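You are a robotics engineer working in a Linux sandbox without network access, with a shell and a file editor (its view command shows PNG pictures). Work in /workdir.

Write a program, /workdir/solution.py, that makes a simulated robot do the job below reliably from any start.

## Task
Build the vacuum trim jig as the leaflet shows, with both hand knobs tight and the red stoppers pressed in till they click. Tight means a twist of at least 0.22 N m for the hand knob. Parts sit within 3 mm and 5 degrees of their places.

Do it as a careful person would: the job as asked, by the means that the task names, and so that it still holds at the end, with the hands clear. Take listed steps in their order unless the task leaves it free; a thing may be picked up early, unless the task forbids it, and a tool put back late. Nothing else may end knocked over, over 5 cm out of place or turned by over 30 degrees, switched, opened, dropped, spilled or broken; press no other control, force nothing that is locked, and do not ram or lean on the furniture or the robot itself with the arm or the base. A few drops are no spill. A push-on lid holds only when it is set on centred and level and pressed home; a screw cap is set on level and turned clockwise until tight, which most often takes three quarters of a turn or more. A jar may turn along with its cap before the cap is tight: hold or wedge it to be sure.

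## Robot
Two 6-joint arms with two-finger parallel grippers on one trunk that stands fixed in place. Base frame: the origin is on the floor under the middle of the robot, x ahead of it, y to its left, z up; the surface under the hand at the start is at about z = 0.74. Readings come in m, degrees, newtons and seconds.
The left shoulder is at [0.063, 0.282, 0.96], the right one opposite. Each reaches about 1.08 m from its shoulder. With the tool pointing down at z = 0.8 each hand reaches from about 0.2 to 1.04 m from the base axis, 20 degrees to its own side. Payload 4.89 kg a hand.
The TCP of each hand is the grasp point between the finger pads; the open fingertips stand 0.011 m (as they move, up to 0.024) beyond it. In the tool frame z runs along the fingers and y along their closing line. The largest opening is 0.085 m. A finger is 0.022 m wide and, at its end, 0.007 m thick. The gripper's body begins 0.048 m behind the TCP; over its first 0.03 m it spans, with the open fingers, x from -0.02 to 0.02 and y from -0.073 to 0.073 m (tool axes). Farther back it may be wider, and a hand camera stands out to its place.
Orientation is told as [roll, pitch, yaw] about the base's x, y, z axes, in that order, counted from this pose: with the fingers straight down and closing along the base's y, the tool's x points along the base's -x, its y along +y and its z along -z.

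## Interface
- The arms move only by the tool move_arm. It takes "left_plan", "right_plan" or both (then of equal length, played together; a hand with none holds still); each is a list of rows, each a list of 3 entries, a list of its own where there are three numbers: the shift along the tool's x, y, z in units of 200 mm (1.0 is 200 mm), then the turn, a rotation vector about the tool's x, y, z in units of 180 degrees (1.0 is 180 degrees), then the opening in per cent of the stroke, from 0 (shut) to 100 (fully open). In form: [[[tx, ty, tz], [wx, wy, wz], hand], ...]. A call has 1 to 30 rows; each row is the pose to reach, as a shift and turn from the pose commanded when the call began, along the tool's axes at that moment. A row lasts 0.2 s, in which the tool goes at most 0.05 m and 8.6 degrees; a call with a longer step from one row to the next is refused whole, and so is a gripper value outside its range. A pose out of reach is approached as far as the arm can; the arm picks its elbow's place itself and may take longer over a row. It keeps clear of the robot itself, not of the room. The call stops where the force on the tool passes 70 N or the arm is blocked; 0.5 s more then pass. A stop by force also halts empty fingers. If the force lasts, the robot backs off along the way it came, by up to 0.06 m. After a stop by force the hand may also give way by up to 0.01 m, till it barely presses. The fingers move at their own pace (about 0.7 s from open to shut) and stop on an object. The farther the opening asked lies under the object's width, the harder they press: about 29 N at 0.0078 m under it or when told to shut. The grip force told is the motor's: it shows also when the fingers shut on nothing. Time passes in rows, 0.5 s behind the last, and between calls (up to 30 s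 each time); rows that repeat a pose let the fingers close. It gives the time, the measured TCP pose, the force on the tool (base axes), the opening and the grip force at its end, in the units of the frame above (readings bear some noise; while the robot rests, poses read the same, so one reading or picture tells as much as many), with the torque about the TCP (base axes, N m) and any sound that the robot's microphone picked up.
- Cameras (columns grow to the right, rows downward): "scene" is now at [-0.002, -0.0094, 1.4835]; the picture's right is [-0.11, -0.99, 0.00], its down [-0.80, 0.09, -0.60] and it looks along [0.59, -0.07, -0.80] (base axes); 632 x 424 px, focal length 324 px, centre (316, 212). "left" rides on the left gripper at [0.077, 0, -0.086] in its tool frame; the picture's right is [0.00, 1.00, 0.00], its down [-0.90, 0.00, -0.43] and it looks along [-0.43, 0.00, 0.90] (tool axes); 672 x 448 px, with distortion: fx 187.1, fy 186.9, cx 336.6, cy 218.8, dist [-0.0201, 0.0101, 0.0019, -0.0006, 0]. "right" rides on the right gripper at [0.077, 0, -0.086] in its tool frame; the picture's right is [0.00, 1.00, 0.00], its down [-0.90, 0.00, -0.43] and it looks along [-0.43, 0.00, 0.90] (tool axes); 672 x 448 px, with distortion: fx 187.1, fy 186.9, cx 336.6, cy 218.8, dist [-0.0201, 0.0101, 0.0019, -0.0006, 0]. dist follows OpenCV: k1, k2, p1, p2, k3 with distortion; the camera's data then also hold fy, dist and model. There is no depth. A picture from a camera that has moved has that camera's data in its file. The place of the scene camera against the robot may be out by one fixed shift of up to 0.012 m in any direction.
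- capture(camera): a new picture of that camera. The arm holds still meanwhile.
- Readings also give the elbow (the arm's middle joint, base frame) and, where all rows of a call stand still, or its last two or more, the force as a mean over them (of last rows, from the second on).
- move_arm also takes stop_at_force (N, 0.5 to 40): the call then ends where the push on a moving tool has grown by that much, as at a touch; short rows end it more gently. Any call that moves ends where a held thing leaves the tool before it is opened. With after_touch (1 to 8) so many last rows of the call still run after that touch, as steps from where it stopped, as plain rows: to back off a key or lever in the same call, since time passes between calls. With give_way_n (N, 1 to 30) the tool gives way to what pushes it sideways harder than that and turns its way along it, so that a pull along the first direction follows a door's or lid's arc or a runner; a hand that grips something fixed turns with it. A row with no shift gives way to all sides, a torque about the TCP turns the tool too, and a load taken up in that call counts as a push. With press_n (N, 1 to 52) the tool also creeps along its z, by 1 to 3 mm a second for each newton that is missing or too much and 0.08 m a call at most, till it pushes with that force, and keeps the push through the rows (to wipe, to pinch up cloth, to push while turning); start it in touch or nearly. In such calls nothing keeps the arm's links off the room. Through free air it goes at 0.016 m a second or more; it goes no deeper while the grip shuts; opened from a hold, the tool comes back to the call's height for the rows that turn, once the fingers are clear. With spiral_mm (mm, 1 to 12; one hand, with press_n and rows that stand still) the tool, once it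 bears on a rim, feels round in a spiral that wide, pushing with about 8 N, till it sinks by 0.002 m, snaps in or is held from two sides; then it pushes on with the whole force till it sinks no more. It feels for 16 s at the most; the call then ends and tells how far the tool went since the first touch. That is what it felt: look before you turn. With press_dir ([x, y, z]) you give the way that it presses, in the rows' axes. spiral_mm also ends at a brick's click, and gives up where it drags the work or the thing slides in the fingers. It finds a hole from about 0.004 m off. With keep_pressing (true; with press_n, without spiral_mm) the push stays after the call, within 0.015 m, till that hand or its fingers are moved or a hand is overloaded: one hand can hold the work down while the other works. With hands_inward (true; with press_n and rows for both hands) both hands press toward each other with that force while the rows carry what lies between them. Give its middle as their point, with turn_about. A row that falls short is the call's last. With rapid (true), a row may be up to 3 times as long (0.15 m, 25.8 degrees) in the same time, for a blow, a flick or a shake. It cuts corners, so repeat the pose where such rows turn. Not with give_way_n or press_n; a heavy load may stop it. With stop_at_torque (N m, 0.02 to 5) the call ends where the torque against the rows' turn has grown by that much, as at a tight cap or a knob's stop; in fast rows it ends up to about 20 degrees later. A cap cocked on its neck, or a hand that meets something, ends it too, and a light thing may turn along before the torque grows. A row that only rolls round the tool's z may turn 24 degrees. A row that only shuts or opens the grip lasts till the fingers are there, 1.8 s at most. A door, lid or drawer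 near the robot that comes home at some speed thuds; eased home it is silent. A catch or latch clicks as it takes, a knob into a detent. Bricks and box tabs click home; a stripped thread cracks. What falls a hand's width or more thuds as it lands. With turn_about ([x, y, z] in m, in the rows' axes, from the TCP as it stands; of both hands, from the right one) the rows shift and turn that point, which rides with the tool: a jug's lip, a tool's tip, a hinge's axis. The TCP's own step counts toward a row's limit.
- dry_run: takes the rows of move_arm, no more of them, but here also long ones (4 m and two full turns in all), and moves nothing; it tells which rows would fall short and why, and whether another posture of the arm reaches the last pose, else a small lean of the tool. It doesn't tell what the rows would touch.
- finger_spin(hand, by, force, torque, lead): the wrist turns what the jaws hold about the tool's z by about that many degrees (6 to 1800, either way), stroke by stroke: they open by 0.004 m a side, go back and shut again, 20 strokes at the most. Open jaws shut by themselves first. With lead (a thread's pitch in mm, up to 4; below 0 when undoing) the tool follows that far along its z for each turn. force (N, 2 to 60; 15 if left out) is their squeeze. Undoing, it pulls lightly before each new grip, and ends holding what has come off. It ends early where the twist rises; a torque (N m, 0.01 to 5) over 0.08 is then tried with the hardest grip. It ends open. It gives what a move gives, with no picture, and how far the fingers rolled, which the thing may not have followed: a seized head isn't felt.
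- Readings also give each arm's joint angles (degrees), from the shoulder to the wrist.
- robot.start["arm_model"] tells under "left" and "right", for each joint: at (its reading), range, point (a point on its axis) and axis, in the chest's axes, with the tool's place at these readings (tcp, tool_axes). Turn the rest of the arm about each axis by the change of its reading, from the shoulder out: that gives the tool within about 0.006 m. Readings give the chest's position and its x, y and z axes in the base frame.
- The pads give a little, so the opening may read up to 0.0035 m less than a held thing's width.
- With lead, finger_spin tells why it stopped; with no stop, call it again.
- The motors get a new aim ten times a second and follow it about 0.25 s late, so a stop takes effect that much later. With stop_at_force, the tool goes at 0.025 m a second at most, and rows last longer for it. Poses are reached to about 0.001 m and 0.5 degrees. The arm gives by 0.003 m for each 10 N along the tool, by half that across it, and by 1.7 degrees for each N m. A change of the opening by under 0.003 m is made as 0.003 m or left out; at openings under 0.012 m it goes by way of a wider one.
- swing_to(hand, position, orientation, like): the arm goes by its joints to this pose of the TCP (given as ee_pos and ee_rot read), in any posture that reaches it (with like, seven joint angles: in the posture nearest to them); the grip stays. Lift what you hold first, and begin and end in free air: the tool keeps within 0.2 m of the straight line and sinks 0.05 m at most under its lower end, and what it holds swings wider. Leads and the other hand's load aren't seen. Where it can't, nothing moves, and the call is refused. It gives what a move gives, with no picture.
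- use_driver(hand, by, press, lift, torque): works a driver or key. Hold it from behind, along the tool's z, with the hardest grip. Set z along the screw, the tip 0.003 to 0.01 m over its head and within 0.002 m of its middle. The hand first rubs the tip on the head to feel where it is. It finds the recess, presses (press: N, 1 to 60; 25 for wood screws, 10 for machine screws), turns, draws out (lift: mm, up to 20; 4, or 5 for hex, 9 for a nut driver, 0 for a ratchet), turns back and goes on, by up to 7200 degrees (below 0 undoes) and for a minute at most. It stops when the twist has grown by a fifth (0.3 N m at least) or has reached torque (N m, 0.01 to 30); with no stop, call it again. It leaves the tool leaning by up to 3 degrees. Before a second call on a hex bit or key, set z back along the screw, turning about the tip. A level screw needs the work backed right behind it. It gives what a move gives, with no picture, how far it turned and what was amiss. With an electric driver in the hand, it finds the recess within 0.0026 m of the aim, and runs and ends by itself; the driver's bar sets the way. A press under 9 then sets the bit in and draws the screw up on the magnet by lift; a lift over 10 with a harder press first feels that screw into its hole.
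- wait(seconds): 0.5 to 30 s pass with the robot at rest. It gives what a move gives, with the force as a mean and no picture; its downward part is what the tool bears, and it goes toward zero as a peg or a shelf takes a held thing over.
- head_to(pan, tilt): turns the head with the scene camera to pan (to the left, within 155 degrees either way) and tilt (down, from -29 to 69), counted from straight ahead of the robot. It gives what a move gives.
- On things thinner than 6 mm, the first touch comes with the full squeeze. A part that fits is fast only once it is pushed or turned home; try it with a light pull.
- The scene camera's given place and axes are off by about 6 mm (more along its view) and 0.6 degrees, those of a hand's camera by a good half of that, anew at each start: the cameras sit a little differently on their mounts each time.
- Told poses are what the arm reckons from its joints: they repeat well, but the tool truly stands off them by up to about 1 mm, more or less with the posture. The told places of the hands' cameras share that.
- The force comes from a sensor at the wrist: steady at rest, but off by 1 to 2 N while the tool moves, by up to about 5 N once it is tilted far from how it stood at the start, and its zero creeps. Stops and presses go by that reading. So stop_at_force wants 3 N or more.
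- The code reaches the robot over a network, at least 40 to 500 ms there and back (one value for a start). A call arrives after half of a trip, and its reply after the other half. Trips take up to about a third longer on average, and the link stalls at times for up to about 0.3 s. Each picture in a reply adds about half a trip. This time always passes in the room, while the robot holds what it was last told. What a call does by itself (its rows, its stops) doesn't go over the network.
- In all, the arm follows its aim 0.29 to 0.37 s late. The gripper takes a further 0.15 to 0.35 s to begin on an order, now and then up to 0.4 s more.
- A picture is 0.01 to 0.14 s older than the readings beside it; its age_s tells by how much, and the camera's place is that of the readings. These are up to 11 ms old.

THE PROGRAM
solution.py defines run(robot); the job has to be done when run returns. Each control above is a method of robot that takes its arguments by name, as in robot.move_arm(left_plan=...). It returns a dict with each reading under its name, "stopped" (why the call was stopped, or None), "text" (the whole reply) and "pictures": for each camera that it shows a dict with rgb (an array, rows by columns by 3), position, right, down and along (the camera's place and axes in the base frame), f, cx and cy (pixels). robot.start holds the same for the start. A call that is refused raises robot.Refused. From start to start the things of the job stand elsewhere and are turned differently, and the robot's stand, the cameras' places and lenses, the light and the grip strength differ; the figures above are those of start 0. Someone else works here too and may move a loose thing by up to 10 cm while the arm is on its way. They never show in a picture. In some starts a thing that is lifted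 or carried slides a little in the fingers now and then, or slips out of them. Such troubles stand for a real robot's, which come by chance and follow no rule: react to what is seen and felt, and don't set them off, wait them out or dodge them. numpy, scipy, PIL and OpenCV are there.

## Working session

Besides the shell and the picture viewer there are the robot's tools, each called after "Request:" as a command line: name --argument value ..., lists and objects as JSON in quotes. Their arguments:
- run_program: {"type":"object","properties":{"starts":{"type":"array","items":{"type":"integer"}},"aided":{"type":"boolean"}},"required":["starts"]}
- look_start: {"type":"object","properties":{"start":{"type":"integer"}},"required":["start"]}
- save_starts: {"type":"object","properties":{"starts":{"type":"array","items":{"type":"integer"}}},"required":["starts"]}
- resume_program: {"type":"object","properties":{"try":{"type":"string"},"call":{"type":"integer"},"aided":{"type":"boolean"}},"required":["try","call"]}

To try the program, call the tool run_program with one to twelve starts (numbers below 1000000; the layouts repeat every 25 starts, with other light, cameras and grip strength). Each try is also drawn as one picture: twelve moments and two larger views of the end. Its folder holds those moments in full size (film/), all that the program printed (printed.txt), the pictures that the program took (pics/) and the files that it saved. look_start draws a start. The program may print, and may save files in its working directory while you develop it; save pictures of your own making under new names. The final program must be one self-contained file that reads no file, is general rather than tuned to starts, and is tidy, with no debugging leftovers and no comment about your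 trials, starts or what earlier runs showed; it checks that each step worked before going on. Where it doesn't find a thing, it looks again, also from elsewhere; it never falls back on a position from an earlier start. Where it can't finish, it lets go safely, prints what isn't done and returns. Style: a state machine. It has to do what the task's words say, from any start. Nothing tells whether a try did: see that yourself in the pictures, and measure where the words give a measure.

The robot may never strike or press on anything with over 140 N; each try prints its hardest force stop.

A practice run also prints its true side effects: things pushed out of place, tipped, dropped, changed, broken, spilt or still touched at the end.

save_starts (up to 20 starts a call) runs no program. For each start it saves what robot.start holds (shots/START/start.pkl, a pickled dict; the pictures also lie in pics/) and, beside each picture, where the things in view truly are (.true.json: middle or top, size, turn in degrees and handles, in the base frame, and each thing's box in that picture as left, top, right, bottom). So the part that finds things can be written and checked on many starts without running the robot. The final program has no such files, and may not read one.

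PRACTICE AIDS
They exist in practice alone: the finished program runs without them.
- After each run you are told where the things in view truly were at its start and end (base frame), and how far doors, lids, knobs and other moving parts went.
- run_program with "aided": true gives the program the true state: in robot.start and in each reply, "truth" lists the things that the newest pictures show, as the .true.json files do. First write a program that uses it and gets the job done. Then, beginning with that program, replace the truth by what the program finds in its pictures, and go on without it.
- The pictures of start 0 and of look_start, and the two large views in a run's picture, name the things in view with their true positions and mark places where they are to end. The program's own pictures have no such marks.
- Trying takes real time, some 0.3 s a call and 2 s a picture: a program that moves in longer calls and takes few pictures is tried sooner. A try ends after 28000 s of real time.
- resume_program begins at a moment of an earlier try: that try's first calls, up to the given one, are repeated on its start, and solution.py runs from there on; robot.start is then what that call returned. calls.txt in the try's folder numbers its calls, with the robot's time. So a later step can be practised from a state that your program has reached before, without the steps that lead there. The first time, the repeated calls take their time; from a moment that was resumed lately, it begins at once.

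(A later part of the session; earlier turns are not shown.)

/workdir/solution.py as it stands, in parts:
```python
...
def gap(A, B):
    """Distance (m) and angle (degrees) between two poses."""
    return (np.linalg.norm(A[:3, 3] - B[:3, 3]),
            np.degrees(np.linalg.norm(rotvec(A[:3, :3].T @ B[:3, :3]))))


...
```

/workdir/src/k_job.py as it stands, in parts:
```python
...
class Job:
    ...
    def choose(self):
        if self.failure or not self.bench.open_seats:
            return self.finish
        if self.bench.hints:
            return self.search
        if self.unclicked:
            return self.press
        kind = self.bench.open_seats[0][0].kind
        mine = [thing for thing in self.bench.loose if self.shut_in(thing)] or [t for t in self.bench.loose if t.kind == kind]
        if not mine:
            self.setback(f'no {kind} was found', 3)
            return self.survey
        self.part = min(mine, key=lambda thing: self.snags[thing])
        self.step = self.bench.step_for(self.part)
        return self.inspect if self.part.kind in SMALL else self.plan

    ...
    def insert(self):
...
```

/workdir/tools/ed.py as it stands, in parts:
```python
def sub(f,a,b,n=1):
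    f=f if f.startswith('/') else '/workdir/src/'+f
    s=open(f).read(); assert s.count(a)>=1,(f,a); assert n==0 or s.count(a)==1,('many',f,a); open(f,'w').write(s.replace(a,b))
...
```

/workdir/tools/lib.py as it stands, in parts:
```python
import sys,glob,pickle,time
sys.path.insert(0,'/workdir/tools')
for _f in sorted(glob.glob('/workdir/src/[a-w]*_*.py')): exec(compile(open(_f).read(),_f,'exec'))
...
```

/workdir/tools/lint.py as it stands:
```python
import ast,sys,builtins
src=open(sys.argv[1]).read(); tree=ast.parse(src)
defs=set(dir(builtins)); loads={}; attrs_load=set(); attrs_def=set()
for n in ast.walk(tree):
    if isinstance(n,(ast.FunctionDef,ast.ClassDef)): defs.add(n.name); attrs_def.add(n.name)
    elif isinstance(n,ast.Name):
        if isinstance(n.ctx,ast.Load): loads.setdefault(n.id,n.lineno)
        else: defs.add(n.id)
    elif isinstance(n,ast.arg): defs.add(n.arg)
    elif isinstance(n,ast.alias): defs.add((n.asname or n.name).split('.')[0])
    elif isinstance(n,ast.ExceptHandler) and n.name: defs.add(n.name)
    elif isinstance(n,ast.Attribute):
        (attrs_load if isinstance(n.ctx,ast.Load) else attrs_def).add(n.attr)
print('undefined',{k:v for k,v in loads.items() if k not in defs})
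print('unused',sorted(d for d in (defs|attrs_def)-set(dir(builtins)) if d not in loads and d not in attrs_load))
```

Request:
run_program --starts '[0,3,14,21]' --aided true

```text
start 0: the program ran to its end; ended at 147 s after 80 calls; force stops 0; side effects: none; picture: runs/038_start0/film.png
truly, at the start (base frame, m): jig base middle [0.815, 0.033, 0.797], turned -135.0 degrees; long wall middle [1.017, 0.231, 0.771], turned 130.0 degrees; long wall middle [0.97, 0.194, 0.771], turned 131.0 degrees; plain end wall middle [0.705, -0.23, 0.767], turned -81.0 degrees; holed baffle middle [0.656, -0.186, 0.767], turned 143.0 degrees; hose end wall middle [0.809, -0.329, 0.767], turned 124.0 degrees; fiber gasket middle [1.074, 0.363, 0.756], turned -48.0 degrees; resin nest middle [0.451, -0.245, 0.754], turned 109.0 degrees; crown block middle [0.513, -0.05, 0.751], turned -132.0 degrees; dowel pin middle [0.69, 0.244, 0.757], turned -81.0 degrees; spacer ring middle [0.783, 0.273, 0.764], turned -126.0 degrees; tooling ball middle [0.545, 0.017, 0.748], turned 130.0 degrees; flanged bushing middle [0.562, 0.107, 0.752], turned 157.0 degrees; dowel pin middle [0.815, 0.312, 0.757], turned -36.0 degrees; spacer ring middle [0.833, 0.246, 0.764], turned -132.0 degrees; tooling ball middle [0.501, 0.046, 0.76], turned -36.0 degrees
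truly, at the end (base frame, m): jig base middle [0.815, 0.033, 0.797], turned -135.0 degrees; long wall middle [1.041, 0.253, 0.748], turned 133.0 degrees; long wall middle [0.977, 0.191, 0.748], turned 133.0 degrees; plain end wall middle [0.705, -0.23, 0.767], turned -81.0 degrees; holed baffle middle [0.656, -0.186, 0.767], turned 143.0 degrees; hose end wall middle [0.809, -0.329, 0.767], turned 124.0 degrees; fiber gasket middle [1.074, 0.363, 0.756], turned -48.0 degrees; resin nest middle [0.451, -0.245, 0.754], turned 109.0 degrees; crown block middle [0.513, -0.05, 0.751], turned -132.0 degrees; dowel pin middle [0.69, 0.244, 0.757], turned -81.0 degrees; spacer ring middle [0.783, 0.273, 0.764], turned -126.0 degrees; tooling ball middle [0.545, 0.017, 0.748], turned 130.0 degrees; flanged bushing middle [0.562, 0.107, 0.752], turned 157.0 degrees; dowel pin middle [0.815, 0.312, 0.757], turned -36.0 degrees; spacer ring middle [0.831, 0.247, 0.764], turned -130.0 degrees; tooling ball middle [0.501, 0.046, 0.76], turned -36.0 degrees
Traceback (most recent call last):
  File "solution.py", line 2637, in run
    job.run(job.find_base)
    ~~~~~~~^^^^^^^^^^^^^^^
  File "solution.py", line 2068, in run
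    state = state()
  File "solution.py", line 2194, in search
    self.bench.recognise(views, self.bench.round_about(spot, 0.14), close=True)
    ~~~~~~~~~~~~~~~~~~~~^^^^^^^^^^^^^^^^^^^^^^^^^^^^^^^^^^^^^^^^^^^^^^^^^^^^^^^
  File "solution.py", line 1936, in recognise
    large = find_fallen(*wanted, self.last) if close else find_large(*wanted)
            ^^^^^^^^^^^
NameError: name 'find_fallen' is not defined. Did you mean: 'find_large'?

start 3: the program ran to its end; ended at 145 s after 80 calls; force stops 0; side effects: none; picture: runs/038_start3/film.png
truly, at the start (base frame, m): jig base middle [0.849, -0.068, 0.797], turned 48.0 degrees; long wall middle [1.004, 0.191, 0.771], turned -43.0 degrees; long wall middle [1.0, 0.099, 0.771], turned -54.0 degrees; plain end wall middle [0.728, -0.314, 0.767], turned 128.0 degrees; holed baffle middle [0.562, -0.236, 0.767], turned -108.0 degrees; hose end wall middle [0.666, -0.384, 0.767], turned 43.0 degrees; fiber gasket middle [1.102, 0.272, 0.756], turned -39.0 degrees; resin nest middle [0.441, -0.279, 0.754], turned -47.0 degrees; crown block middle [0.54, -0.092, 0.751], turned -14.0 degrees; dowel pin middle [0.811, 0.283, 0.757], turned 84.0 degrees; tooling ball middle [0.832, 0.246, 0.76], turned 161.0 degrees; flanged bushing middle [0.706, -0.229, 0.752], turned 154.0 degrees; dowel pin middle [0.859, 0.124, 0.757], turned 136.0 degrees; spacer ring middle [0.764, 0.193, 0.764], turned -17.0 degrees; tooling ball middle [0.865, 0.33, 0.76], turned -120.0 degrees; flanged bushing middle [0.756, 0.039, 0.752], turned -34.0 degrees
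truly, at the end (base frame, m): jig base middle [0.849, -0.068, 0.797], turned 48.0 degrees; long wall middle [0.99, 0.186, 0.748], turned -49.0 degrees; long wall middle [0.987, 0.089, 0.761], turned -46.0 degrees; plain end wall middle [0.728, -0.314, 0.767], turned 128.0 degrees; holed baffle middle [0.562, -0.236, 0.767], turned -108.0 degrees; hose end wall middle [0.666, -0.384, 0.767], turned 43.0 degrees; fiber gasket middle [1.102, 0.272, 0.756], turned -39.0 degrees; resin nest middle [0.441, -0.279, 0.754], turned -47.0 degrees; crown block middle [0.54, -0.092, 0.751], turned -14.0 degrees; dowel pin middle [0.811, 0.283, 0.757], turned 84.0 degrees; spacer ring middle [1.032, 0.202, 0.745], turned 165.0 degrees; tooling ball middle [0.832, 0.246, 0.76], turned 161.0 degrees; flanged bushing middle [0.706, -0.229, 0.752], turned 154.0 degrees; dowel pin middle [0.859, 0.124, 0.757], turned 136.0 degrees; spacer ring middle [0.764, 0.193, 0.764], turned -17.0 degrees; tooling ball middle [0.865, 0.33, 0.76], turned -120.0 degrees
Traceback (most recent call last):
  File "solution.py", line 2637, in run
    job.run(job.find_base)
    ~~~~~~~^^^^^^^^^^^^^^^
  File "solution.py", line 2068, in run
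    state = state()
  File "solution.py", line 2194, in search
    self.bench.recognise(views, self.bench.round_about(spot, 0.14), close=True)
    ~~~~~~~~~~~~~~~~~~~~^^^^^^^^^^^^^^^^^^^^^^^^^^^^^^^^^^^^^^^^^^^^^^^^^^^^^^^
  File "solution.py", line 1936, in recognise
    large = find_fallen(*wanted, self.last) if close else find_large(*wanted)
            ^^^^^^^^^^^
NameError: name 'find_fallen' is not defined. Did you mean: 'find_large'?

start 14: the program ran to its end; ended at 216 s after 121 calls; force stops 0; side effects: none; picture: runs/038_start14/film.png
truly, at the start (base frame, m): jig base middle [0.553, 0.0, 0.797], turned -90.0 degrees; long wall middle [0.503, 0.292, 0.771], turned -4.0 degrees; long wall middle [0.534, 0.238, 0.771], turned -3.0 degrees; plain end wall middle [0.629, -0.298, 0.767], turned -8.0 degrees; holed baffle middle [0.752, -0.264, 0.767], turned -43.0 degrees; hose end wall middle [0.52, -0.232, 0.767], turned -118.0 degrees; fiber gasket middle [0.464, 0.43, 0.756], turned 10.0 degrees; resin nest middle [0.466, -0.469, 0.754], turned -82.0 degrees; crown block middle [0.388, -0.26, 0.751], turned -89.0 degrees; dowel pin middle [0.313, -0.113, 0.745], turned -72.0 degrees; spacer ring middle [0.311, -0.051, 0.745], turned 168.0 degrees; tooling ball middle [0.3, -0.101, 0.76], turned -70.0 degrees; flanged bushing middle [0.334, -0.183, 0.752], turned 171.0 degrees; dowel pin middle [0.379, 0.235, 0.757], turned -135.0 degrees; spacer ring middle [0.346, 0.075, 0.764], turned 106.0 degrees; tooling ball middle [0.412, 0.176, 0.765], turned 71.0 degrees
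truly, at the end (base frame, m): jig base middle [0.553, 0.0, 0.797], turned -90.0 degrees; long wall middle [0.605, 0.0, 0.788], turned 90.0 degrees; long wall middle [0.501, 0.0, 0.788], turned -90.0 degrees; plain end wall middle [0.629, -0.298, 0.767], turned -8.0 degrees; holed baffle middle [0.752, -0.264, 0.767], turned -43.0 degrees; hose end wall middle [0.55, -0.261, 0.756], turned 96.0 degrees; fiber gasket middle [0.464, 0.43, 0.756], turned 10.0 degrees; resin nest middle [0.466, -0.469, 0.754], turned -82.0 degrees; crown block middle [0.388, -0.26, 0.751], turned -89.0 degrees; dowel pin middle [0.313, -0.113, 0.745], turned -72.0 degrees; spacer ring middle [0.311, -0.051, 0.745], turned 168.0 degrees; tooling ball middle [0.3, -0.101, 0.76], turned -70.0 degrees; flanged bushing middle [0.334, -0.183, 0.752], turned 171.0 degrees; dowel pin middle [0.379, 0.235, 0.757], turned -135.0 degrees; spacer ring middle [0.346, 0.075, 0.764], turned 106.0 degrees; tooling ball middle [0.412, 0.207, 0.748], turned -6.0 degrees
Traceback (most recent call last):
  File "solution.py", line 2637, in run
    job.run(job.find_base)
    ~~~~~~~^^^^^^^^^^^^^^^
  File "solution.py", line 2068, in run
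    state = state()
  File "solution.py", line 2194, in search
    self.bench.recognise(views, self.bench.round_about(spot, 0.14), close=True)
    ~~~~~~~~~~~~~~~~~~~~^^^^^^^^^^^^^^^^^^^^^^^^^^^^^^^^^^^^^^^^^^^^^^^^^^^^^^^
  File "solution.py", line 1936, in recognise
    large = find_fallen(*wanted, self.last) if close else find_large(*wanted)
            ^^^^^^^^^^^
NameError: name 'find_fallen' is not defined. Did you mean: 'find_large'?

start 21: the program ran to its end; ended at 143 s after 80 calls; force stops 0; side effects: none; picture: runs/038_start21/film.png
truly, at the start (base frame, m): jig base middle [0.851, 0.068, 0.797], turned -135.0 degrees; long wall middle [1.07, 0.224, 0.771], turned -46.0 degrees; long wall middle [0.958, 0.273, 0.771], turned -43.0 degrees; plain end wall middle [0.996, -0.011, 0.767], turned -31.0 degrees; holed baffle middle [0.73, -0.301, 0.767], turned -74.0 degrees; hose end wall middle [0.602, -0.046, 0.767], turned 47.0 degrees; fiber gasket middle [1.114, 0.385, 0.756], turned -49.0 degrees; resin nest middle [0.465, -0.225, 0.754], turned -68.0 degrees; crown block middle [0.523, 0.025, 0.751], turned 14.0 degrees; spacer ring middle [0.788, 0.189, 0.764], turned -65.0 degrees; tooling ball middle [0.707, 0.263, 0.76], turned -40.0 degrees; flanged bushing middle [0.627, 0.192, 0.752], turned -43.0 degrees; dowel pin middle [0.942, 0.347, 0.757], turned 60.0 degrees; spacer ring middle [0.546, 0.079, 0.745], turned 161.0 degrees; tooling ball middle [0.749, 0.315, 0.76], turned -38.0 degrees; flanged bushing middle [0.728, -0.144, 0.752], turned -118.0 degrees
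truly, at the end (base frame, m): jig base middle [0.851, 0.068, 0.797], turned -135.0 degrees; long wall middle [1.101, 0.253, 0.754], turned -45.0 degrees; long wall middle [0.978, 0.272, 0.753], turned -49.0 degrees; plain end wall middle [0.996, -0.011, 0.767], turned -31.0 degrees; holed baffle middle [0.73, -0.301, 0.767], turned -74.0 degrees; hose end wall middle [0.602, -0.046, 0.767], turned 47.0 degrees; fiber gasket middle [1.119, 0.39, 0.756], turned -48.0 degrees; resin nest middle [0.465, -0.225, 0.754], turned -68.0 degrees; crown block middle [0.523, 0.025, 0.751], turned 14.0 degrees; spacer ring middle [0.788, 0.189, 0.764], turned -65.0 degrees; tooling ball middle [0.707, 0.263, 0.76], turned -40.0 degrees; flanged bushing middle [0.627, 0.192, 0.752], turned -43.0 degrees; dowel pin middle [0.958, 0.363, 0.745], turned 135.0 degrees; spacer ring middle [0.546, 0.079, 0.745], turned 161.0 degrees; tooling ball middle [0.749, 0.315, 0.76], turned -38.0 degrees; flanged bushing middle [0.728, -0.144, 0.752], turned -118.0 degrees
Traceback (most recent call last):
  File "solution.py", line 2637, in run
    job.run(job.find_base)
    ~~~~~~~^^^^^^^^^^^^^^^
  File "solution.py", line 2068, in run
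    state = state()
  File "solution.py", line 2194, in search
    self.bench.recognise(views, self.bench.round_about(spot, 0.14), close=True)
    ~~~~~~~~~~~~~~~~~~~~^^^^^^^^^^^^^^^^^^^^^^^^^^^^^^^^^^^^^^^^^^^^^^^^^^^^^^^
  File "solution.py", line 1936, in recognise
    large = find_fallen(*wanted, self.last) if close else find_large(*wanted)
            ^^^^^^^^^^^
NameError: name 'find_fallen' is not defined. Did you mean: 'find_large'?
```

```bash
cd /workdir; export OMP_NUM_THREADS=1 OPENBLAS_NUM_THREADS=1; cat > tools/build.sh <<'E'
#!/bin/bash
cd /workdir
if [ "$1" = final ]; then cat src/[a-w]*_*.py | grep -v '#D$' > solution.py; else cat src/[a-w]*_*.py src/y_dev.py $@ > solution.py; fi
python -m py_compile solution.py && wc -l solution.py && python tools/lint.py solution.py
E
cat > /tmp/p.py <<'E'
import sys,re; sys.path.insert(0,'/workdir/tools')
from ed import *
sub('k_job.py','key=lambda thing: self.snags[thing])','key=lambda thing: self.snags[thing] + gap(thing.pose, self.bench.base.pose)[0])')
E
python /tmp/p.py; tools/build.sh src/x8.py; for s in 0 3 14 21; do grep -E "FORCED|SEATED|RETRY|plan " runs/038_start$s/log.txt | grep -v == | cut -c1-150; done
```

```text
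2771 solution.py
undefined {}
unused ['_', '__getattr__', '__init__', 'gloss', 'persistent_id', 'persistent_load', 'pics', 'wrap']
  86.9 plan long wall left cost 0.8 tilts 10 10 w 0.016 seat [  0. -52.  17.] drop 0.002
 135.0 FORCED DROP long wall 6
  85.2 plan long wall left cost 1.8 tilts 20 20 w 0.016 seat [ 0. 52. 17.] drop 0.002
 133.4 FORCED DROP long wall 6
  90.6 plan long wall left cost 0.4 tilts 0 0 w 0.016 seat [  0. -52.  17.] drop 0.002
 146.7 RETRY long wall
 156.7 SEATED long wall [ 0.39 -0.12  0.58] [-0.06  0.15 -0.18] level [0.16 0.01 0.07] edges 0.81 colour 0.97
 156.7 plan long wall right cost 0.4 tilts 0 0 w 0.016 seat [ 0. 52. 17.] drop 0.002
 189.2 SEATED long wall [-0.04  0.36 -0.01] [-0.16 -0.06 -0.08] level [-0.07  0.3  -0.04] edges 0.87 colour 0.96
 189.2 plan hose wall right cost 1.0 tilts 10 10 w 0.015 seat [115.   0.  25.] drop 0.0
 204.0 FORCED DROP hose wall 5
  83.1 plan long wall left cost 0.8 tilts 10 10 w 0.016 seat [ 0. 52. 17.] drop 0.002
 129.8 FORCED DROP long wall 7
```

Request:
run_program --starts '[0,3,14,21]' --aided true

```text
start 0: the program ran to its end; ended at 1566 s after 872 calls; force stops 5, the hardest at 110 N; side effects: none; picture: runs/039_start0/film.png
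truly, at the start (base frame, m): jig base middle [0.815, 0.033, 0.797], turned -135.0 degrees; long wall middle [1.017, 0.231, 0.771], turned 130.0 degrees; long wall middle [0.97, 0.194, 0.771], turned 131.0 degrees; plain end wall middle [0.705, -0.23, 0.767], turned -81.0 degrees; holed baffle middle [0.656, -0.186, 0.767], turned 143.0 degrees; hose end wall middle [0.809, -0.329, 0.767], turned 124.0 degrees; fiber gasket middle [1.074, 0.363, 0.756], turned -48.0 degrees; resin nest middle [0.451, -0.245, 0.754], turned 109.0 degrees; crown block middle [0.513, -0.05, 0.751], turned -132.0 degrees; dowel pin middle [0.69, 0.244, 0.757], turned -81.0 degrees; spacer ring middle [0.783, 0.273, 0.764], turned -126.0 degrees; tooling ball middle [0.545, 0.017, 0.748], turned 130.0 degrees; flanged bushing middle [0.562, 0.107, 0.752], turned 157.0 degrees; dowel pin middle [0.815, 0.312, 0.757], turned -36.0 degrees; spacer ring middle [0.833, 0.246, 0.764], turned -132.0 degrees; tooling ball middle [0.501, 0.046, 0.76], turned -36.0 degrees
truly, at the end (base frame, m): jig base middle [0.815, 0.033, 0.797], turned -135.0 degrees; long wall middle [0.856, -0.008, 0.79], turned 45.0 degrees; long wall middle [0.766, 0.064, 0.794], turned 45.0 degrees; plain end wall middle [0.705, -0.23, 0.767], turned -81.0 degrees; holed baffle middle [0.656, -0.186, 0.767], turned 143.0 degrees; hose end wall middle [0.729, -0.06, 0.804], turned -135.0 degrees; fiber gasket middle [1.075, 0.364, 0.756], turned -48.0 degrees; resin nest middle [0.451, -0.245, 0.754], turned 109.0 degrees; crown block middle [0.513, -0.05, 0.751], turned -132.0 degrees; dowel pin middle [0.69, 0.244, 0.757], turned -81.0 degrees; spacer ring middle [0.783, 0.273, 0.764], turned -126.0 degrees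; tooling ball middle [0.545, 0.017, 0.748], turned 130.0 degrees; flanged bushing middle [0.562, 0.107, 0.752], turned 157.0 degrees; dowel pin middle [0.815, 0.312, 0.757], turned -36.0 degrees; spacer ring middle [0.847, 0.251, 0.75], turned -54.0 degrees; tooling ball middle [0.501, 0.046, 0.76], turned -36.0 degrees
Not done (no hose wall was found): hose wall, baffle, plain wall, gasket, nest

start 3: the program ran to its end; ended at 848 s after 402 calls; force stops 0; side effects: fx nest is still touched; picture: runs/039_start3/film.png
truly, at the start (base frame, m): jig base middle [0.849, -0.068, 0.797], turned 48.0 degrees; long wall middle [1.004, 0.191, 0.771], turned -43.0 degrees; long wall middle [1.0, 0.099, 0.771], turned -54.0 degrees; plain end wall middle [0.728, -0.314, 0.767], turned 128.0 degrees; holed baffle middle [0.562, -0.236, 0.767], turned -108.0 degrees; hose end wall middle [0.666, -0.384, 0.767], turned 43.0 degrees; fiber gasket middle [1.102, 0.272, 0.756], turned -39.0 degrees; resin nest middle [0.441, -0.279, 0.754], turned -47.0 degrees; crown block middle [0.54, -0.092, 0.751], turned -14.0 degrees; dowel pin middle [0.811, 0.283, 0.757], turned 84.0 degrees; tooling ball middle [0.832, 0.246, 0.76], turned 161.0 degrees; flanged bushing middle [0.706, -0.229, 0.752], turned 154.0 degrees; dowel pin middle [0.859, 0.124, 0.757], turned 136.0 degrees; spacer ring middle [0.764, 0.193, 0.764], turned -17.0 degrees; tooling ball middle [0.865, 0.33, 0.76], turned -120.0 degrees; flanged bushing middle [0.756, 0.039, 0.752], turned -34.0 degrees
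truly, at the end (base frame, m): jig base middle [0.849, -0.068, 0.797], turned 48.0 degrees; long wall middle [0.887, -0.104, 0.788], turned 48.0 degrees; long wall middle [0.81, -0.034, 0.788], turned -132.0 degrees; plain end wall middle [0.771, -0.154, 0.792], turned -132.0 degrees; fiber gasket middle [0.849, -0.068, 0.822], turned 48.0 degrees; resin nest middle [0.849, -0.068, 0.838], turned 48.0 degrees; crown block middle [0.54, -0.092, 0.751], turned -14.0 degrees; tooling ball middle [0.832, 0.246, 0.76], turned 161.0 degrees; flanged bushing middle [0.666, -0.259, 0.752], turned 90.0 degrees; spacer ring middle [0.764, 0.193, 0.764], turned -17.0 degrees; tooling ball middle [0.865, 0.33, 0.76], turned -120.0 degrees; flanged bushing middle [0.756, 0.039, 0.752], turned -34.0 degrees; hand knob middle [0.683, 0.115, 0.769], turned 10.0 degrees; port stopper middle [0.823, 0.077, 0.75], turned 20.0 degrees; hand knob middle [0.605, 0.047, 0.768], turned 104.0 degrees; port stopper middle [0.669, -0.06, 0.75], turned -97.0 degrees
Traceback (most recent call last):
  File "solution.py", line 2742, in run
    job.run(job.find_base)
    ~~~~~~~^^^^^^^^^^^^^^^
  File "solution.py", line 2173, in run
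    state = state()
  File "solution.py", line 2553, in draw_near
    shift = shift_into_reach(bench.base, bench.frame[:3, 3], np.array(tools), self.arms, others)
  File "solution.py", line 1753, in shift_into_reach
    moved = np.array([pose(shift) for shift in shifts])[:, None] @ tools
            ~~~~~~~~~~~~~~~~~~~~~~~~~~~~~~~~~~~~~~~~~~~~~~~~~~~~~^~~~~~~
ValueError: matmul: Input operand 1 has a mismatch in its core dimension 0, with gufunc signature (n?,k),(k,m?)->(n?,m?) (size 0 is different from 4)

start 14: the program ran to its end; ended at 1539 s after 806 calls; force stops 0; side effects: none; picture: runs/039_start14/film.png
truly, at the start (base frame, m): jig base middle [0.553, 0.0, 0.797], turned -90.0 degrees; long wall middle [0.503, 0.292, 0.771], turned -4.0 degrees; long wall middle [0.534, 0.238, 0.771], turned -3.0 degrees; plain end wall middle [0.629, -0.298, 0.767], turned -8.0 degrees; holed baffle middle [0.752, -0.264, 0.767], turned -43.0 degrees; hose end wall middle [0.52, -0.232, 0.767], turned -118.0 degrees; fiber gasket middle [0.464, 0.43, 0.756], turned 10.0 degrees; resin nest middle [0.466, -0.469, 0.754], turned -82.0 degrees; crown block middle [0.388, -0.26, 0.751], turned -89.0 degrees; dowel pin middle [0.313, -0.113, 0.745], turned -72.0 degrees; spacer ring middle [0.311, -0.051, 0.745], turned 168.0 degrees; tooling ball middle [0.3, -0.101, 0.76], turned -70.0 degrees; flanged bushing middle [0.334, -0.183, 0.752], turned 171.0 degrees; dowel pin middle [0.379, 0.235, 0.757], turned -135.0 degrees; spacer ring middle [0.346, 0.075, 0.764], turned 106.0 degrees; tooling ball middle [0.412, 0.176, 0.765], turned 71.0 degrees
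truly, at the end (base frame, m): jig base middle [0.553, 0.0, 0.797], turned -90.0 degrees; long wall middle [0.605, 0.001, 0.788], turned -90.0 degrees; long wall middle [0.501, 0.0, 0.788], turned -90.0 degrees; plain end wall middle [0.629, -0.298, 0.767], turned -8.0 degrees; holed baffle middle [0.752, -0.264, 0.767], turned -43.0 degrees; hose end wall middle [0.547, -0.261, 0.767], turned -90.0 degrees; fiber gasket middle [0.464, 0.43, 0.756], turned 10.0 degrees; resin nest middle [0.466, -0.469, 0.754], turned -82.0 degrees; crown block middle [0.388, -0.26, 0.751], turned -89.0 degrees; dowel pin middle [0.313, -0.113, 0.745], turned -72.0 degrees; spacer ring middle [0.311, -0.051, 0.745], turned 168.0 degrees; tooling ball middle [0.3, -0.101, 0.76], turned -70.0 degrees; flanged bushing middle [0.334, -0.183, 0.752], turned 171.0 degrees; dowel pin middle [0.379, 0.235, 0.757], turned -135.0 degrees; spacer ring middle [0.346, 0.075, 0.764], turned 106.0 degrees; tooling ball middle [0.406, 0.207, 0.748], turned -5.0 degrees
Not done (the hose wall had to be put down too often): hose wall, baffle, plain wall, gasket, nest

start 21: the program ran to its end; ended at 514 s after 264 calls; force stops 0; side effects: fx nest is still touched; picture: runs/039_start21/film.png
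truly, at the start (base frame, m): jig base middle [0.851, 0.068, 0.797], turned -135.0 degrees; long wall middle [1.07, 0.224, 0.771], turned -46.0 degrees; long wall middle [0.958, 0.273, 0.771], turned -43.0 degrees; plain end wall middle [0.996, -0.011, 0.767], turned -31.0 degrees; holed baffle middle [0.73, -0.301, 0.767], turned -74.0 degrees; hose end wall middle [0.602, -0.046, 0.767], turned 47.0 degrees; fiber gasket middle [1.114, 0.385, 0.756], turned -49.0 degrees; resin nest middle [0.465, -0.225, 0.754], turned -68.0 degrees; crown block middle [0.523, 0.025, 0.751], turned 14.0 degrees; spacer ring middle [0.788, 0.189, 0.764], turned -65.0 degrees; tooling ball middle [0.707, 0.263, 0.76], turned -40.0 degrees; flanged bushing middle [0.627, 0.192, 0.752], turned -43.0 degrees; dowel pin middle [0.942, 0.347, 0.757], turned 60.0 degrees; spacer ring middle [0.546, 0.079, 0.745], turned 161.0 degrees; tooling ball middle [0.749, 0.315, 0.76], turned -38.0 degrees; flanged bushing middle [0.728, -0.144, 0.752], turned -118.0 degrees
truly, at the end (base frame, m): jig base middle [0.851, 0.068, 0.797], turned -135.0 degrees; long wall middle [0.814, 0.106, 0.788], turned -135.0 degrees; long wall middle [0.888, 0.032, 0.788], turned 45.0 degrees; hose end wall middle [0.761, -0.02, 0.792], turned -135.0 degrees; resin nest middle [0.85, 0.069, 0.838], turned -135.0 degrees; crown block middle [0.523, 0.025, 0.751], turned 14.0 degrees; spacer ring middle [0.788, 0.189, 0.764], turned -65.0 degrees; tooling ball middle [0.707, 0.263, 0.76], turned -40.0 degrees; flanged bushing middle [0.627, 0.192, 0.752], turned -43.0 degrees; spacer ring middle [0.546, 0.079, 0.745], turned 161.0 degrees; tooling ball middle [0.749, 0.315, 0.76], turned -38.0 degrees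; flanged bushing middle [0.728, -0.144, 0.752], turned -118.0 degrees; hand knob middle [0.573, 0.122, 0.755], turned 134.0 degrees; small parts board middle [0.729, 0.19, 0.752], turned -135.0 degrees; leaflet middle [1.064, -0.159, 0.873], turned -134.0 degrees; gasket rest middle [1.114, 0.385, 0.747], turned -139.0 degrees
Traceback (most recent call last):
  File "solution.py", line 2742, in run
    job.run(job.find_base)
    ~~~~~~~^^^^^^^^^^^^^^^
  File "solution.py", line 2173, in run
    state = state()
  File "solution.py", line 2553, in draw_near
    shift = shift_into_reach(bench.base, bench.frame[:3, 3], np.array(tools), self.arms, others)
  File "solution.py", line 1753, in shift_into_reach
    moved = np.array([pose(shift) for shift in shifts])[:, None] @ tools
            ~~~~~~~~~~~~~~~~~~~~~~~~~~~~~~~~~~~~~~~~~~~~~~~~~~~~~^~~~~~~
ValueError: matmul: Input operand 1 has a mismatch in its core dimension 0, with gufunc signature (n?,k),(k,m?)->(n?,m?) (size 0 is different from 4)
```

```bash
cd /workdir; grep -vE "==|play|route|settle|over |entered|home |held |hold |base seen|host" runs/039_start0/log.txt | awk '$1>90' | cut -c1-170 | head -120
```

```text
 127.9 fetch long wall moved 0.5 0.0 edges 0.81 colour 0.93 len 165
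 132.3 gripped 15.9 for 16.0 28.9
 137.7 FORCED DROP long wall 7
 137.7 UPSET forced drop
 137.7 SETBACK 1 forced drop
 137.7 LOST long wall
 141.4 search [-142.83  -18.44   40.  ]
 150.2 LOST long wall
 150.2 LOST ring
 150.2 found long wall [-229.06  -34.87    8.06] tilt 91
 150.2 found long wall [-313.86    4.7     7.98] tilt 89
 150.2 missing []
 150.2 plan long wall left cost 15.6 tilts 30 60 w 0.063 seat ASIDE 90 drop 0.002
 165.7 fetch long wall moved 0.5 0.1 edges 0.64 colour 0.94 len 206
 170.6 gripped 63.2 for 63.0 29.3
 170.6 SETBACK 2 the long wall had to be put down too often
 179.6 aside long wall foot -0.3 [-2.5 -2.3  3.1]
 181.8 search [ 359.65 -224.68   15.  ]
 199.1 missing []
 199.1 plan long wall left cost inf tilts 89 50 w 0.016 seat [ 0. 52. 17.] drop 0.002
 199.1 plan long wall right cost 2.9 tilts 60 30 w 0.016 seat [  0. -52.  17.] drop 0.002
 209.8 fetch long wall moved 1.5 0.0 edges 0.21 colour 0.83 len 140
 209.8 SETBACK 3 the long wall is not where it was
 209.8 LOST long wall
 209.8 search [ 360.37 -225.94   15.  ]
 212.0 UPSET stopped in row 6 (right hand): the force on the tool passed its limit at 110 N (the readings are from after the stop); the commanded pose is now the measured
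 212.0 SETBACK 4 stopped in row 6 (right hand): the force on the tool passed its limit at 110 N (the readings are from after the stop); the commanded pose is now the meas
 215.5 search [ 349.18 -223.64   15.  ]
 216.8 UPSET stopped in row 2 (right hand): the force on the tool passed its limit at 70 N (the readings are from after the stop); the commanded pose is now the measured 
 216.8 SETBACK 5 stopped in row 2 (right hand): the force on the tool passed its limit at 70 N (the readings are from after the stop); the commanded pose is now the measu
 220.3 search [ 348.76 -223.5    15.  ]
 221.5 UPSET stopped in row 2 (right hand): the force on the tool passed its limit at 70 N (the readings are from after the stop); the commanded pose is now the measured 
 221.5 SETBACK 6 stopped in row 2 (right hand): the force on the tool passed its limit at 70 N (the readings are from after the stop); the commanded pose is now the measu
 225.2 search [ 346.78 -222.79   15.  ]
 226.5 UPSET stopped in row 2 (right hand): the force on the tool passed its limit at 70 N (the readings are from after the stop); the commanded pose is now the measured 
 226.5 SETBACK 7 stopped in row 2 (right hand): the force on the tool passed its limit at 70 N (the readings are from after the stop); the commanded pose is now the measu
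 230.0 search [ 345.08 -223.07   15.  ]
 231.2 UPSET stopped in row 2 (right hand): the force on the tool passed its limit at 70 N (the readings are from after the stop); the commanded pose is now the measured 
 231.2 SETBACK 8 stopped in row 2 (right hand): the force on the tool passed its limit at 70 N (the readings are from after the stop); the commanded pose is now the measu
 234.6 search [ 343.1  -221.94   15.  ]
 241.8 found long wall [ 398.1  -145.46   26.77] tilt 84
 241.8 missing []
 241.8 plan long wall left cost 14.1 tilts 42 40 w 0.063 seat ASIDE 90 drop 0.002
 260.9 fetch long wall moved 0.2 0.2 edges 0.79 colour 0.99 len 121
 265.5 gripped 63.2 for 63.0 28.5
 265.5 SETBACK 9 the long wall had to be put down too often
 276.9 aside long wall foot -0.5 [1.8 0.9 4.1]
 278.6 search [-279.32 -225.43   15.  ]
 292.4 missing []
 292.4 plan long wall left cost 2.8 tilts 50 40 w 0.016 seat [  0. -52.  17.] drop 0.002
 297.3 fetch long wall moved 2.2 3.3 edges 0.72 colour 0.87 len 176
 301.6 gripped 15.9 for 16.0 28.7
 315.0 height 8.3
 315.0 RETRY long wall
 324.8 height 8.3
 324.8 RETRY long wall
 336.1 height 8.2
 336.1 RETRY long wall
 344.6 RETRY long wall
 352.3 RETRY long wall
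 361.7 RETRY long wall
 369.8 RETRY long wall
 371.1 SETBACK 10 the long wall had to be put down too often
 379.7 aside long wall foot 0.9 [-0.5 -2.5  0.3]
 381.4 search [-280.3  -224.64   15.  ]
 391.5 missing []
 391.5 plan long wall left cost 0.4 tilts 0 0 w 0.016 seat [  0. -52.  17.] drop 0.002
 395.6 fetch long wall moved 0.4 0.1 edges 0.68 colour 0.96 len 191
 399.8 gripped 15.9 for 16.0 28.4
 423.0 height 7.9
 423.0 RETRY long wall
 442.1 height 7.7
 442.1 RETRY long wall
 453.5 height 7.8
 453.5 RETRY long wall
 466.6 height 7.6
 466.6 RETRY long wall
 480.9 height 7.3
 480.9 RETRY long wall
 500.9 RETRY long wall
 510.3 height 7.6
 510.3 RETRY long wall
 512.0 SETBACK 11 the long wall had to be put down too often
 519.8 aside long wall foot -1.4 [ 2.4  0.  -1.2]
 521.5 search [-280.18 -224.55   15.  ]
 531.4 missing []
 531.4 plan long wall left cost 0.4 tilts 0 0 w 0.016 seat [  0. -52.  17.] drop 0.002
 535.4 fetch long wall moved 1.4 0.1 edges 0.64 colour 0.96 len 191
 539.8 gripped 15.9 for 16.0 28.6
 553.1 RETRY long wall
 566.6 height 7.4
 566.6 RETRY long wall
 575.3 height 7.4
 575.3 RETRY long wall
 583.4 height 1.4
 585.3 SEATED long wall [-0.75  0.16 -0.36] [ 0.11 -0.66  0.21] level [-0.13 -0.29 -0.01] edges 0.50 colour 0.99
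 585.3 plan long wall left cost inf tilts 89 50 w 0.016 seat [ 0. 52. 17.] drop 0.002
 585.3 SETBACK 2 the hand finds no way to take the long wall
 585.3 DRAG long wall left [-28.27 -10.03   0.  ] cost 3.2
 594.3 LOST long wall
 594.3 search [-286.79   -8.25   15.  ]
 604.4 found long wall [-289.06   -8.21    8.46] tilt 90
 604.4 missing []
 604.4 plan long wall left cost 17.5 tilts 30 60 w 0.063 seat ASIDE 90 drop 0.002
 616.2 fetch long wall moved 0.6 0.1 edges 0.63 colour 0.83 len 209
 621.3 gripped 62.9 for 63.0 28.9
 621.3 SETBACK 3 the long wall had to be put down too often
 630.6 aside long wall foot 0.2 [-0.6  0.1 -2.5]
 632.3 search [219.33 -85.56  15.  ]
 646.4 LOST ball
 646.4 missing []
 646.4 plan long wall right cost 5.0 tilts 50 40 w 0.016 seat ASIDE 0 drop 0.002
 661.0 fetch long wall moved 1.1 0.0 edges 0.80 colour 0.89 len 143
 665.1 gripped 15.9 for 16.0 29.3
 665.1 SETBACK 4 the long wall had to be put down too often
 673.5 aside long wall foot 0.1 [ 0.  -0.2  1.3]
 675.2 search [380.76 154.    15.  ]
 683.5 missing []
 683.5 plan long wall right cost 0.5 tilts 10 10 w 0.016 seat [ 0. 52. 17.] drop 0.002
 686.1 fetch long wall moved 0.3 0.0 edges 0.86 colour 0.97 len 152
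```

View /workdir/runs/039_start0/film.png

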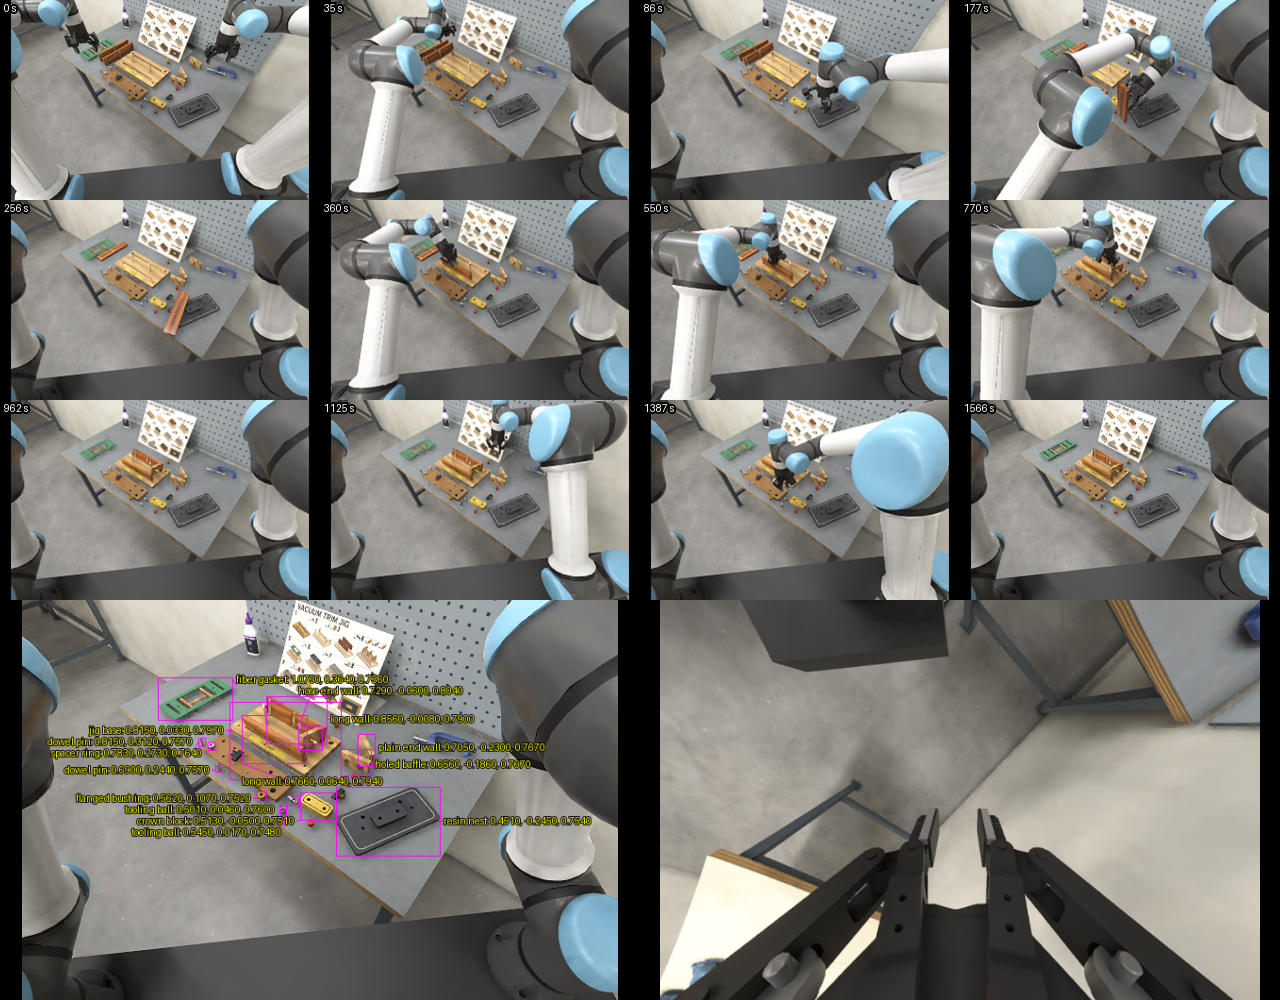

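```bash
cd /workdir; grep -vE "==|play|route|settle|over |entered|home |held |hold |base seen|host" runs/039_start0/log.txt | awk '$1>686' | cut -c1-150 | head -70; echo; grep -vE "==|play|route|settle|over |entered|home |held |hold |base seen|host" runs/039_start14/log.txt | awk '$1>120' | cut -c1-150 | head -150 | grep -vE "missing \[\]|SETBACK|search"
```

```text
 686.1 fetch long wall moved 0.3 0.0 edges 0.86 colour 0.97 len 152
 690.8 gripped 15.9 for 16.0 28.9
 703.7 height 3.0
 705.6 SEATED long wall [0.03 0.06 0.38] [-0.2   0.07  0.05] level [-0.06 -0.02  0.06] edges 0.86 colour 0.99
 705.6 plan hose wall right cost 1.3 tilts 0 0 w 0.015 seat [115.   0.  25.] drop 0.0
 709.0 fetch hose wall moved 0.8 0.1 edges 0.72 colour 0.99 len 107
 713.3 gripped 15.1 for 15.0 28.8
 718.9 FORCED DROP hose wall 7
 718.9 UPSET forced drop
 718.9 SETBACK 1 forced drop
 718.9 LOST hose wall
 722.6 search [226.11 169.16  15.  ]
 728.7 found hose wall [189.18 191.3   27.92] tilt 1
 728.7 missing []
 728.7 plan hose wall right cost 1.3 tilts 10 10 w 0.015 seat [115.   0.  25.] drop 0.0
 735.2 fetch hose wall moved 0.9 0.2 edges 0.74 colour 0.98 len 105
 739.8 gripped 14.9 for 15.0 28.8
 756.0 SLID? 0.14 -> 0.13 (np.float64(0.0004948808444339927), np.float64(0.876768958906912))
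 756.0 height 2.6
 759.0 SEATED hose wall [0.25 0.46 0.03] [-0.01  0.18 -0.63] level [ 0.01  0.51 -0.  ] edges 0.24 colour 0.92
 760.4 SEATED hose wall [-0.5  -0.7  -0.19] [-0.23  0.2  -1.16] level [-0.49 -0.72 -0.01] edges 0.37 colour 0.91
 760.4 SETBACK 2 the hose wall does not sit in its seat
 760.4 plan hose wall left cost 0.9 tilts 11 20 w 0.015 seat [115.   0.  25.] drop 0.0
 770.3 fetch hose wall moved 1.6 0.7 edges 0.41 colour 0.89 len 66
 770.3 SETBACK 3 the hose wall is not where it was
 770.3 LOST hose wall
 770.3 search [124.04  -6.2   40.  ]
 779.8 missing ['hose wall']
 779.8 SETBACK 6 no hose wall was found
 838.8 missing ['hose wall']
 838.8 search [ 208. -181.   15.]
 853.7 missing ['hose wall']
 853.7 search [-180. -133.   15.]
 873.0 missing ['hose wall']
 873.0 search [144.   7.  40.]
 887.7 missing ['hose wall']
 887.7 search [144. -57.  40.]
 901.7 missing ['hose wall']
 901.7 search [-104.   71.   40.]
 913.7 missing ['hose wall']
 913.7 search [132.  79.  40.]
 935.7 missing ['hose wall']
 935.7 search [308.  59.  15.]
 952.6 missing ['hose wall']
 952.6 SETBACK 9 no hose wall was found
1013.9 missing ['hose wall']
1013.9 search [ 208. -181.   15.]
1029.8 missing ['hose wall']
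1029.8 search [-180. -133.   15.]
1048.0 missing ['hose wall']
1048.0 search [ 432. -261.   15.]
1061.9 found hose wall [ 211.29 -156.78   93.7 ] tilt 20
1061.9 missing []
1061.9 plan hose wall left cost 1.8 tilts 19 20 w 0.015 seat [115.   0.  25.] drop 0.0
1068.0 fetch hose wall moved 0.8 2.0 edges 0.06 colour 0.18 len 96
1068.0 SETBACK 10 the hose wall is not where it was
1068.0 LOST hose wall
1068.0 search [ 211.37 -157.52   15.  ]
1077.3 missing ['hose wall']
1077.3 SETBACK 13 no hose wall was found
1137.9 missing ['hose wall']
1137.9 search [ 208. -181.   15.]
1153.2 missing ['hose wall']
1153.2 search [-180. -133.   15.]
1171.3 missing ['hose wall']
1171.3 search [140.   7.  40.]
1184.1 missing ['hose wall']
1184.1 search [144. -57.  40.]
1197.1 missing ['hose wall']
1197.1 search [-84.   3.  40.]

 129.6 fetch long wall moved 0.1 0.1 edges 0.85 colour 0.97 len 175
 134.0 gripped 16.0 for 16.0 28.3
 138.7 FORCED DROP long wall 6
 138.7 UPSET forced drop
 138.7 LOST long wall
 151.8 LOST ball
 151.8 found long wall [-219.41  -21.68   32.04] tilt 0
 151.8 plan long wall left cost 0.4 tilts 0 0 w 0.016 seat [  0. -52.  17.] drop 0.002
 161.2 fetch long wall moved 0.2 0.1 edges 0.87 colour 0.98 len 186
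 166.1 gripped 16.0 for 16.0 28.2
 178.7 height 1.9
 180.8 SEATED long wall [0.4  0.34 0.65] [-0.06  0.2  -0.06] level [0.16 0.51 0.08] edges 0.79 colour 0.97
 180.8 plan long wall right cost 0.4 tilts 0 0 w 0.016 seat [ 0. 52. 17.] drop 0.002
 190.4 fetch long wall moved 0.2 0.1 edges 0.87 colour 0.97 len 174
 194.6 gripped 16.0 for 16.0 27.7
 200.1 FORCED DROP long wall 8
 200.1 UPSET forced drop
 200.1 LOST long wall
 212.2 found long wall [-257.53  -30.2    15.2 ] tilt 89
 212.2 plan long wall left cost 13.8 tilts 53 40 w 0.063 seat ASIDE 90 drop 0.002
 229.7 fetch long wall moved 0.3 0.1 edges 0.63 colour 0.90 len 106
 234.9 gripped 63.2 for 63.0 27.5
 242.3 aside long wall foot -0.7 [ 2.3  0.7 -1.9]
 260.6 plan long wall left cost 2.8 tilts 50 40 w 0.016 seat [ 0. 52. 17.] drop 0.002
 264.5 fetch long wall moved 4.7 4.4 edges 0.77 colour 0.95 len 175
 269.1 gripped 16.0 for 16.0 27.7
 286.9 RETRY long wall
 298.4 height 1.2
 300.5 SEATED long wall [0.12 0.27 0.01] [-0.15  0.22  0.23] level [ 0.16  0.5  -0.01] edges 0.75 colour 1.00
 300.5 plan hose wall right cost 0.8 tilts 10 10 w 0.015 seat [115.   0.  25.] drop 0.0
 308.9 fetch hose wall moved 0.7 0.2 edges 0.78 colour 0.99 len 106
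 313.5 gripped 15.2 for 15.0 27.6
 317.9 FORCED DROP hose wall 5
 317.9 UPSET forced drop
 317.9 LOST hose wall
 329.8 found hose wall [306.76 -23.32  18.51] tilt 88
 329.8 plan hose wall left cost 17.1 tilts 30 60 w 0.055 seat ASIDE 90 drop 0.0
 350.6 fetch hose wall moved 0.8 0.2 edges 0.60 colour 1.00 len 185
 355.8 gripped 55.2 for 55.0 28.1
 365.2 aside hose wall foot -0.4 [-2.6 -0.2 -2.5]
 381.1 plan hose wall left cost 3.1 tilts 50 40 w 0.015 seat [115.   0.  25.] drop 0.0
 384.5 fetch hose wall moved 0.2 0.7 edges 0.69 colour 1.00 len 70
 389.1 gripped 14.7 for 15.0 28.5
 404.9 RETRY hose wall
 414.0 height 56.7
 414.0 RETRY hose wall
 424.8 RETRY hose wall
 435.1 RETRY hose wall
 443.1 height 55.7
 443.1 RETRY hose wall
 456.8 height 55.2
 456.8 RETRY hose wall
 468.6 height 51.2
 471.6 SEATED hose wall [-1.07 -0.29  0.25] [-0.12  0.22  1.75] level [0.33 0.08 0.01] edges 0.36 colour 0.84
 473.7 SEATED hose wall [0.79 0.79 0.5 ] [ 0.35 -0.41 -1.52] level [0.11 0.33 0.02] edges 0.39 colour 0.92
 473.7 plan hose wall right cost 0.8 tilts 8 10 w 0.015 seat [115.   0.  25.] drop 0.0
 482.7 fetch hose wall moved 0.3 1.4 edges 0.36 colour 0.88 len 97
 482.7 LOST hose wall
 492.3 missing ['hose wall']
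 564.2 LOST dowel
 564.2 missing ['hose wall']
 581.1 missing ['hose wall']
 595.9 missing ['hose wall']
 607.6 missing ['hose wall']
 623.5 missing ['hose wall']
 636.9 missing ['hose wall']
 658.9 missing ['hose wall']
 673.5 missing ['hose wall']
 741.6 missing ['hose wall']
 757.1 missing ['hose wall']
 770.3 missing ['hose wall']
 781.8 missing ['hose wall']
 800.9 missing ['hose wall']
 820.9 missing ['hose wall']
 836.4 missing ['hose wall']
 857.5 missing ['hose wall']
 869.6 missing ['hose wall']
 888.8 missing ['hose wall']
 904.1 missing ['hose wall']
 976.3 missing ['hose wall']
 992.8 missing ['hose wall']
1007.1 found hose wall [ -46.87 -111.73   94.86] tilt 76
1007.1 plan hose wall left cost 10.5 tilts 58 30 w 0.015 seat ASIDE 0 drop 0.0
1026.1 fetch hose wall moved 2.8 0.3 edges 0.38 colour 0.93 len 74
1030.5 gripped 0.0 for 15.0 21.8
1045.0 LOST hose wall
1045.0 missing ['hose wall']
1058.7 missing ['hose wall']
1121.4 missing ['hose wall']
1136.8 missing ['hose wall']
1150.3 missing ['hose wall']
1165.8 missing ['hose wall']
1178.2 missing ['hose wall']
1198.1 missing ['hose wall']
1219.6 missing ['hose wall']
1236.5 missing ['hose wall']
1255.5 missing ['hose wall']
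```

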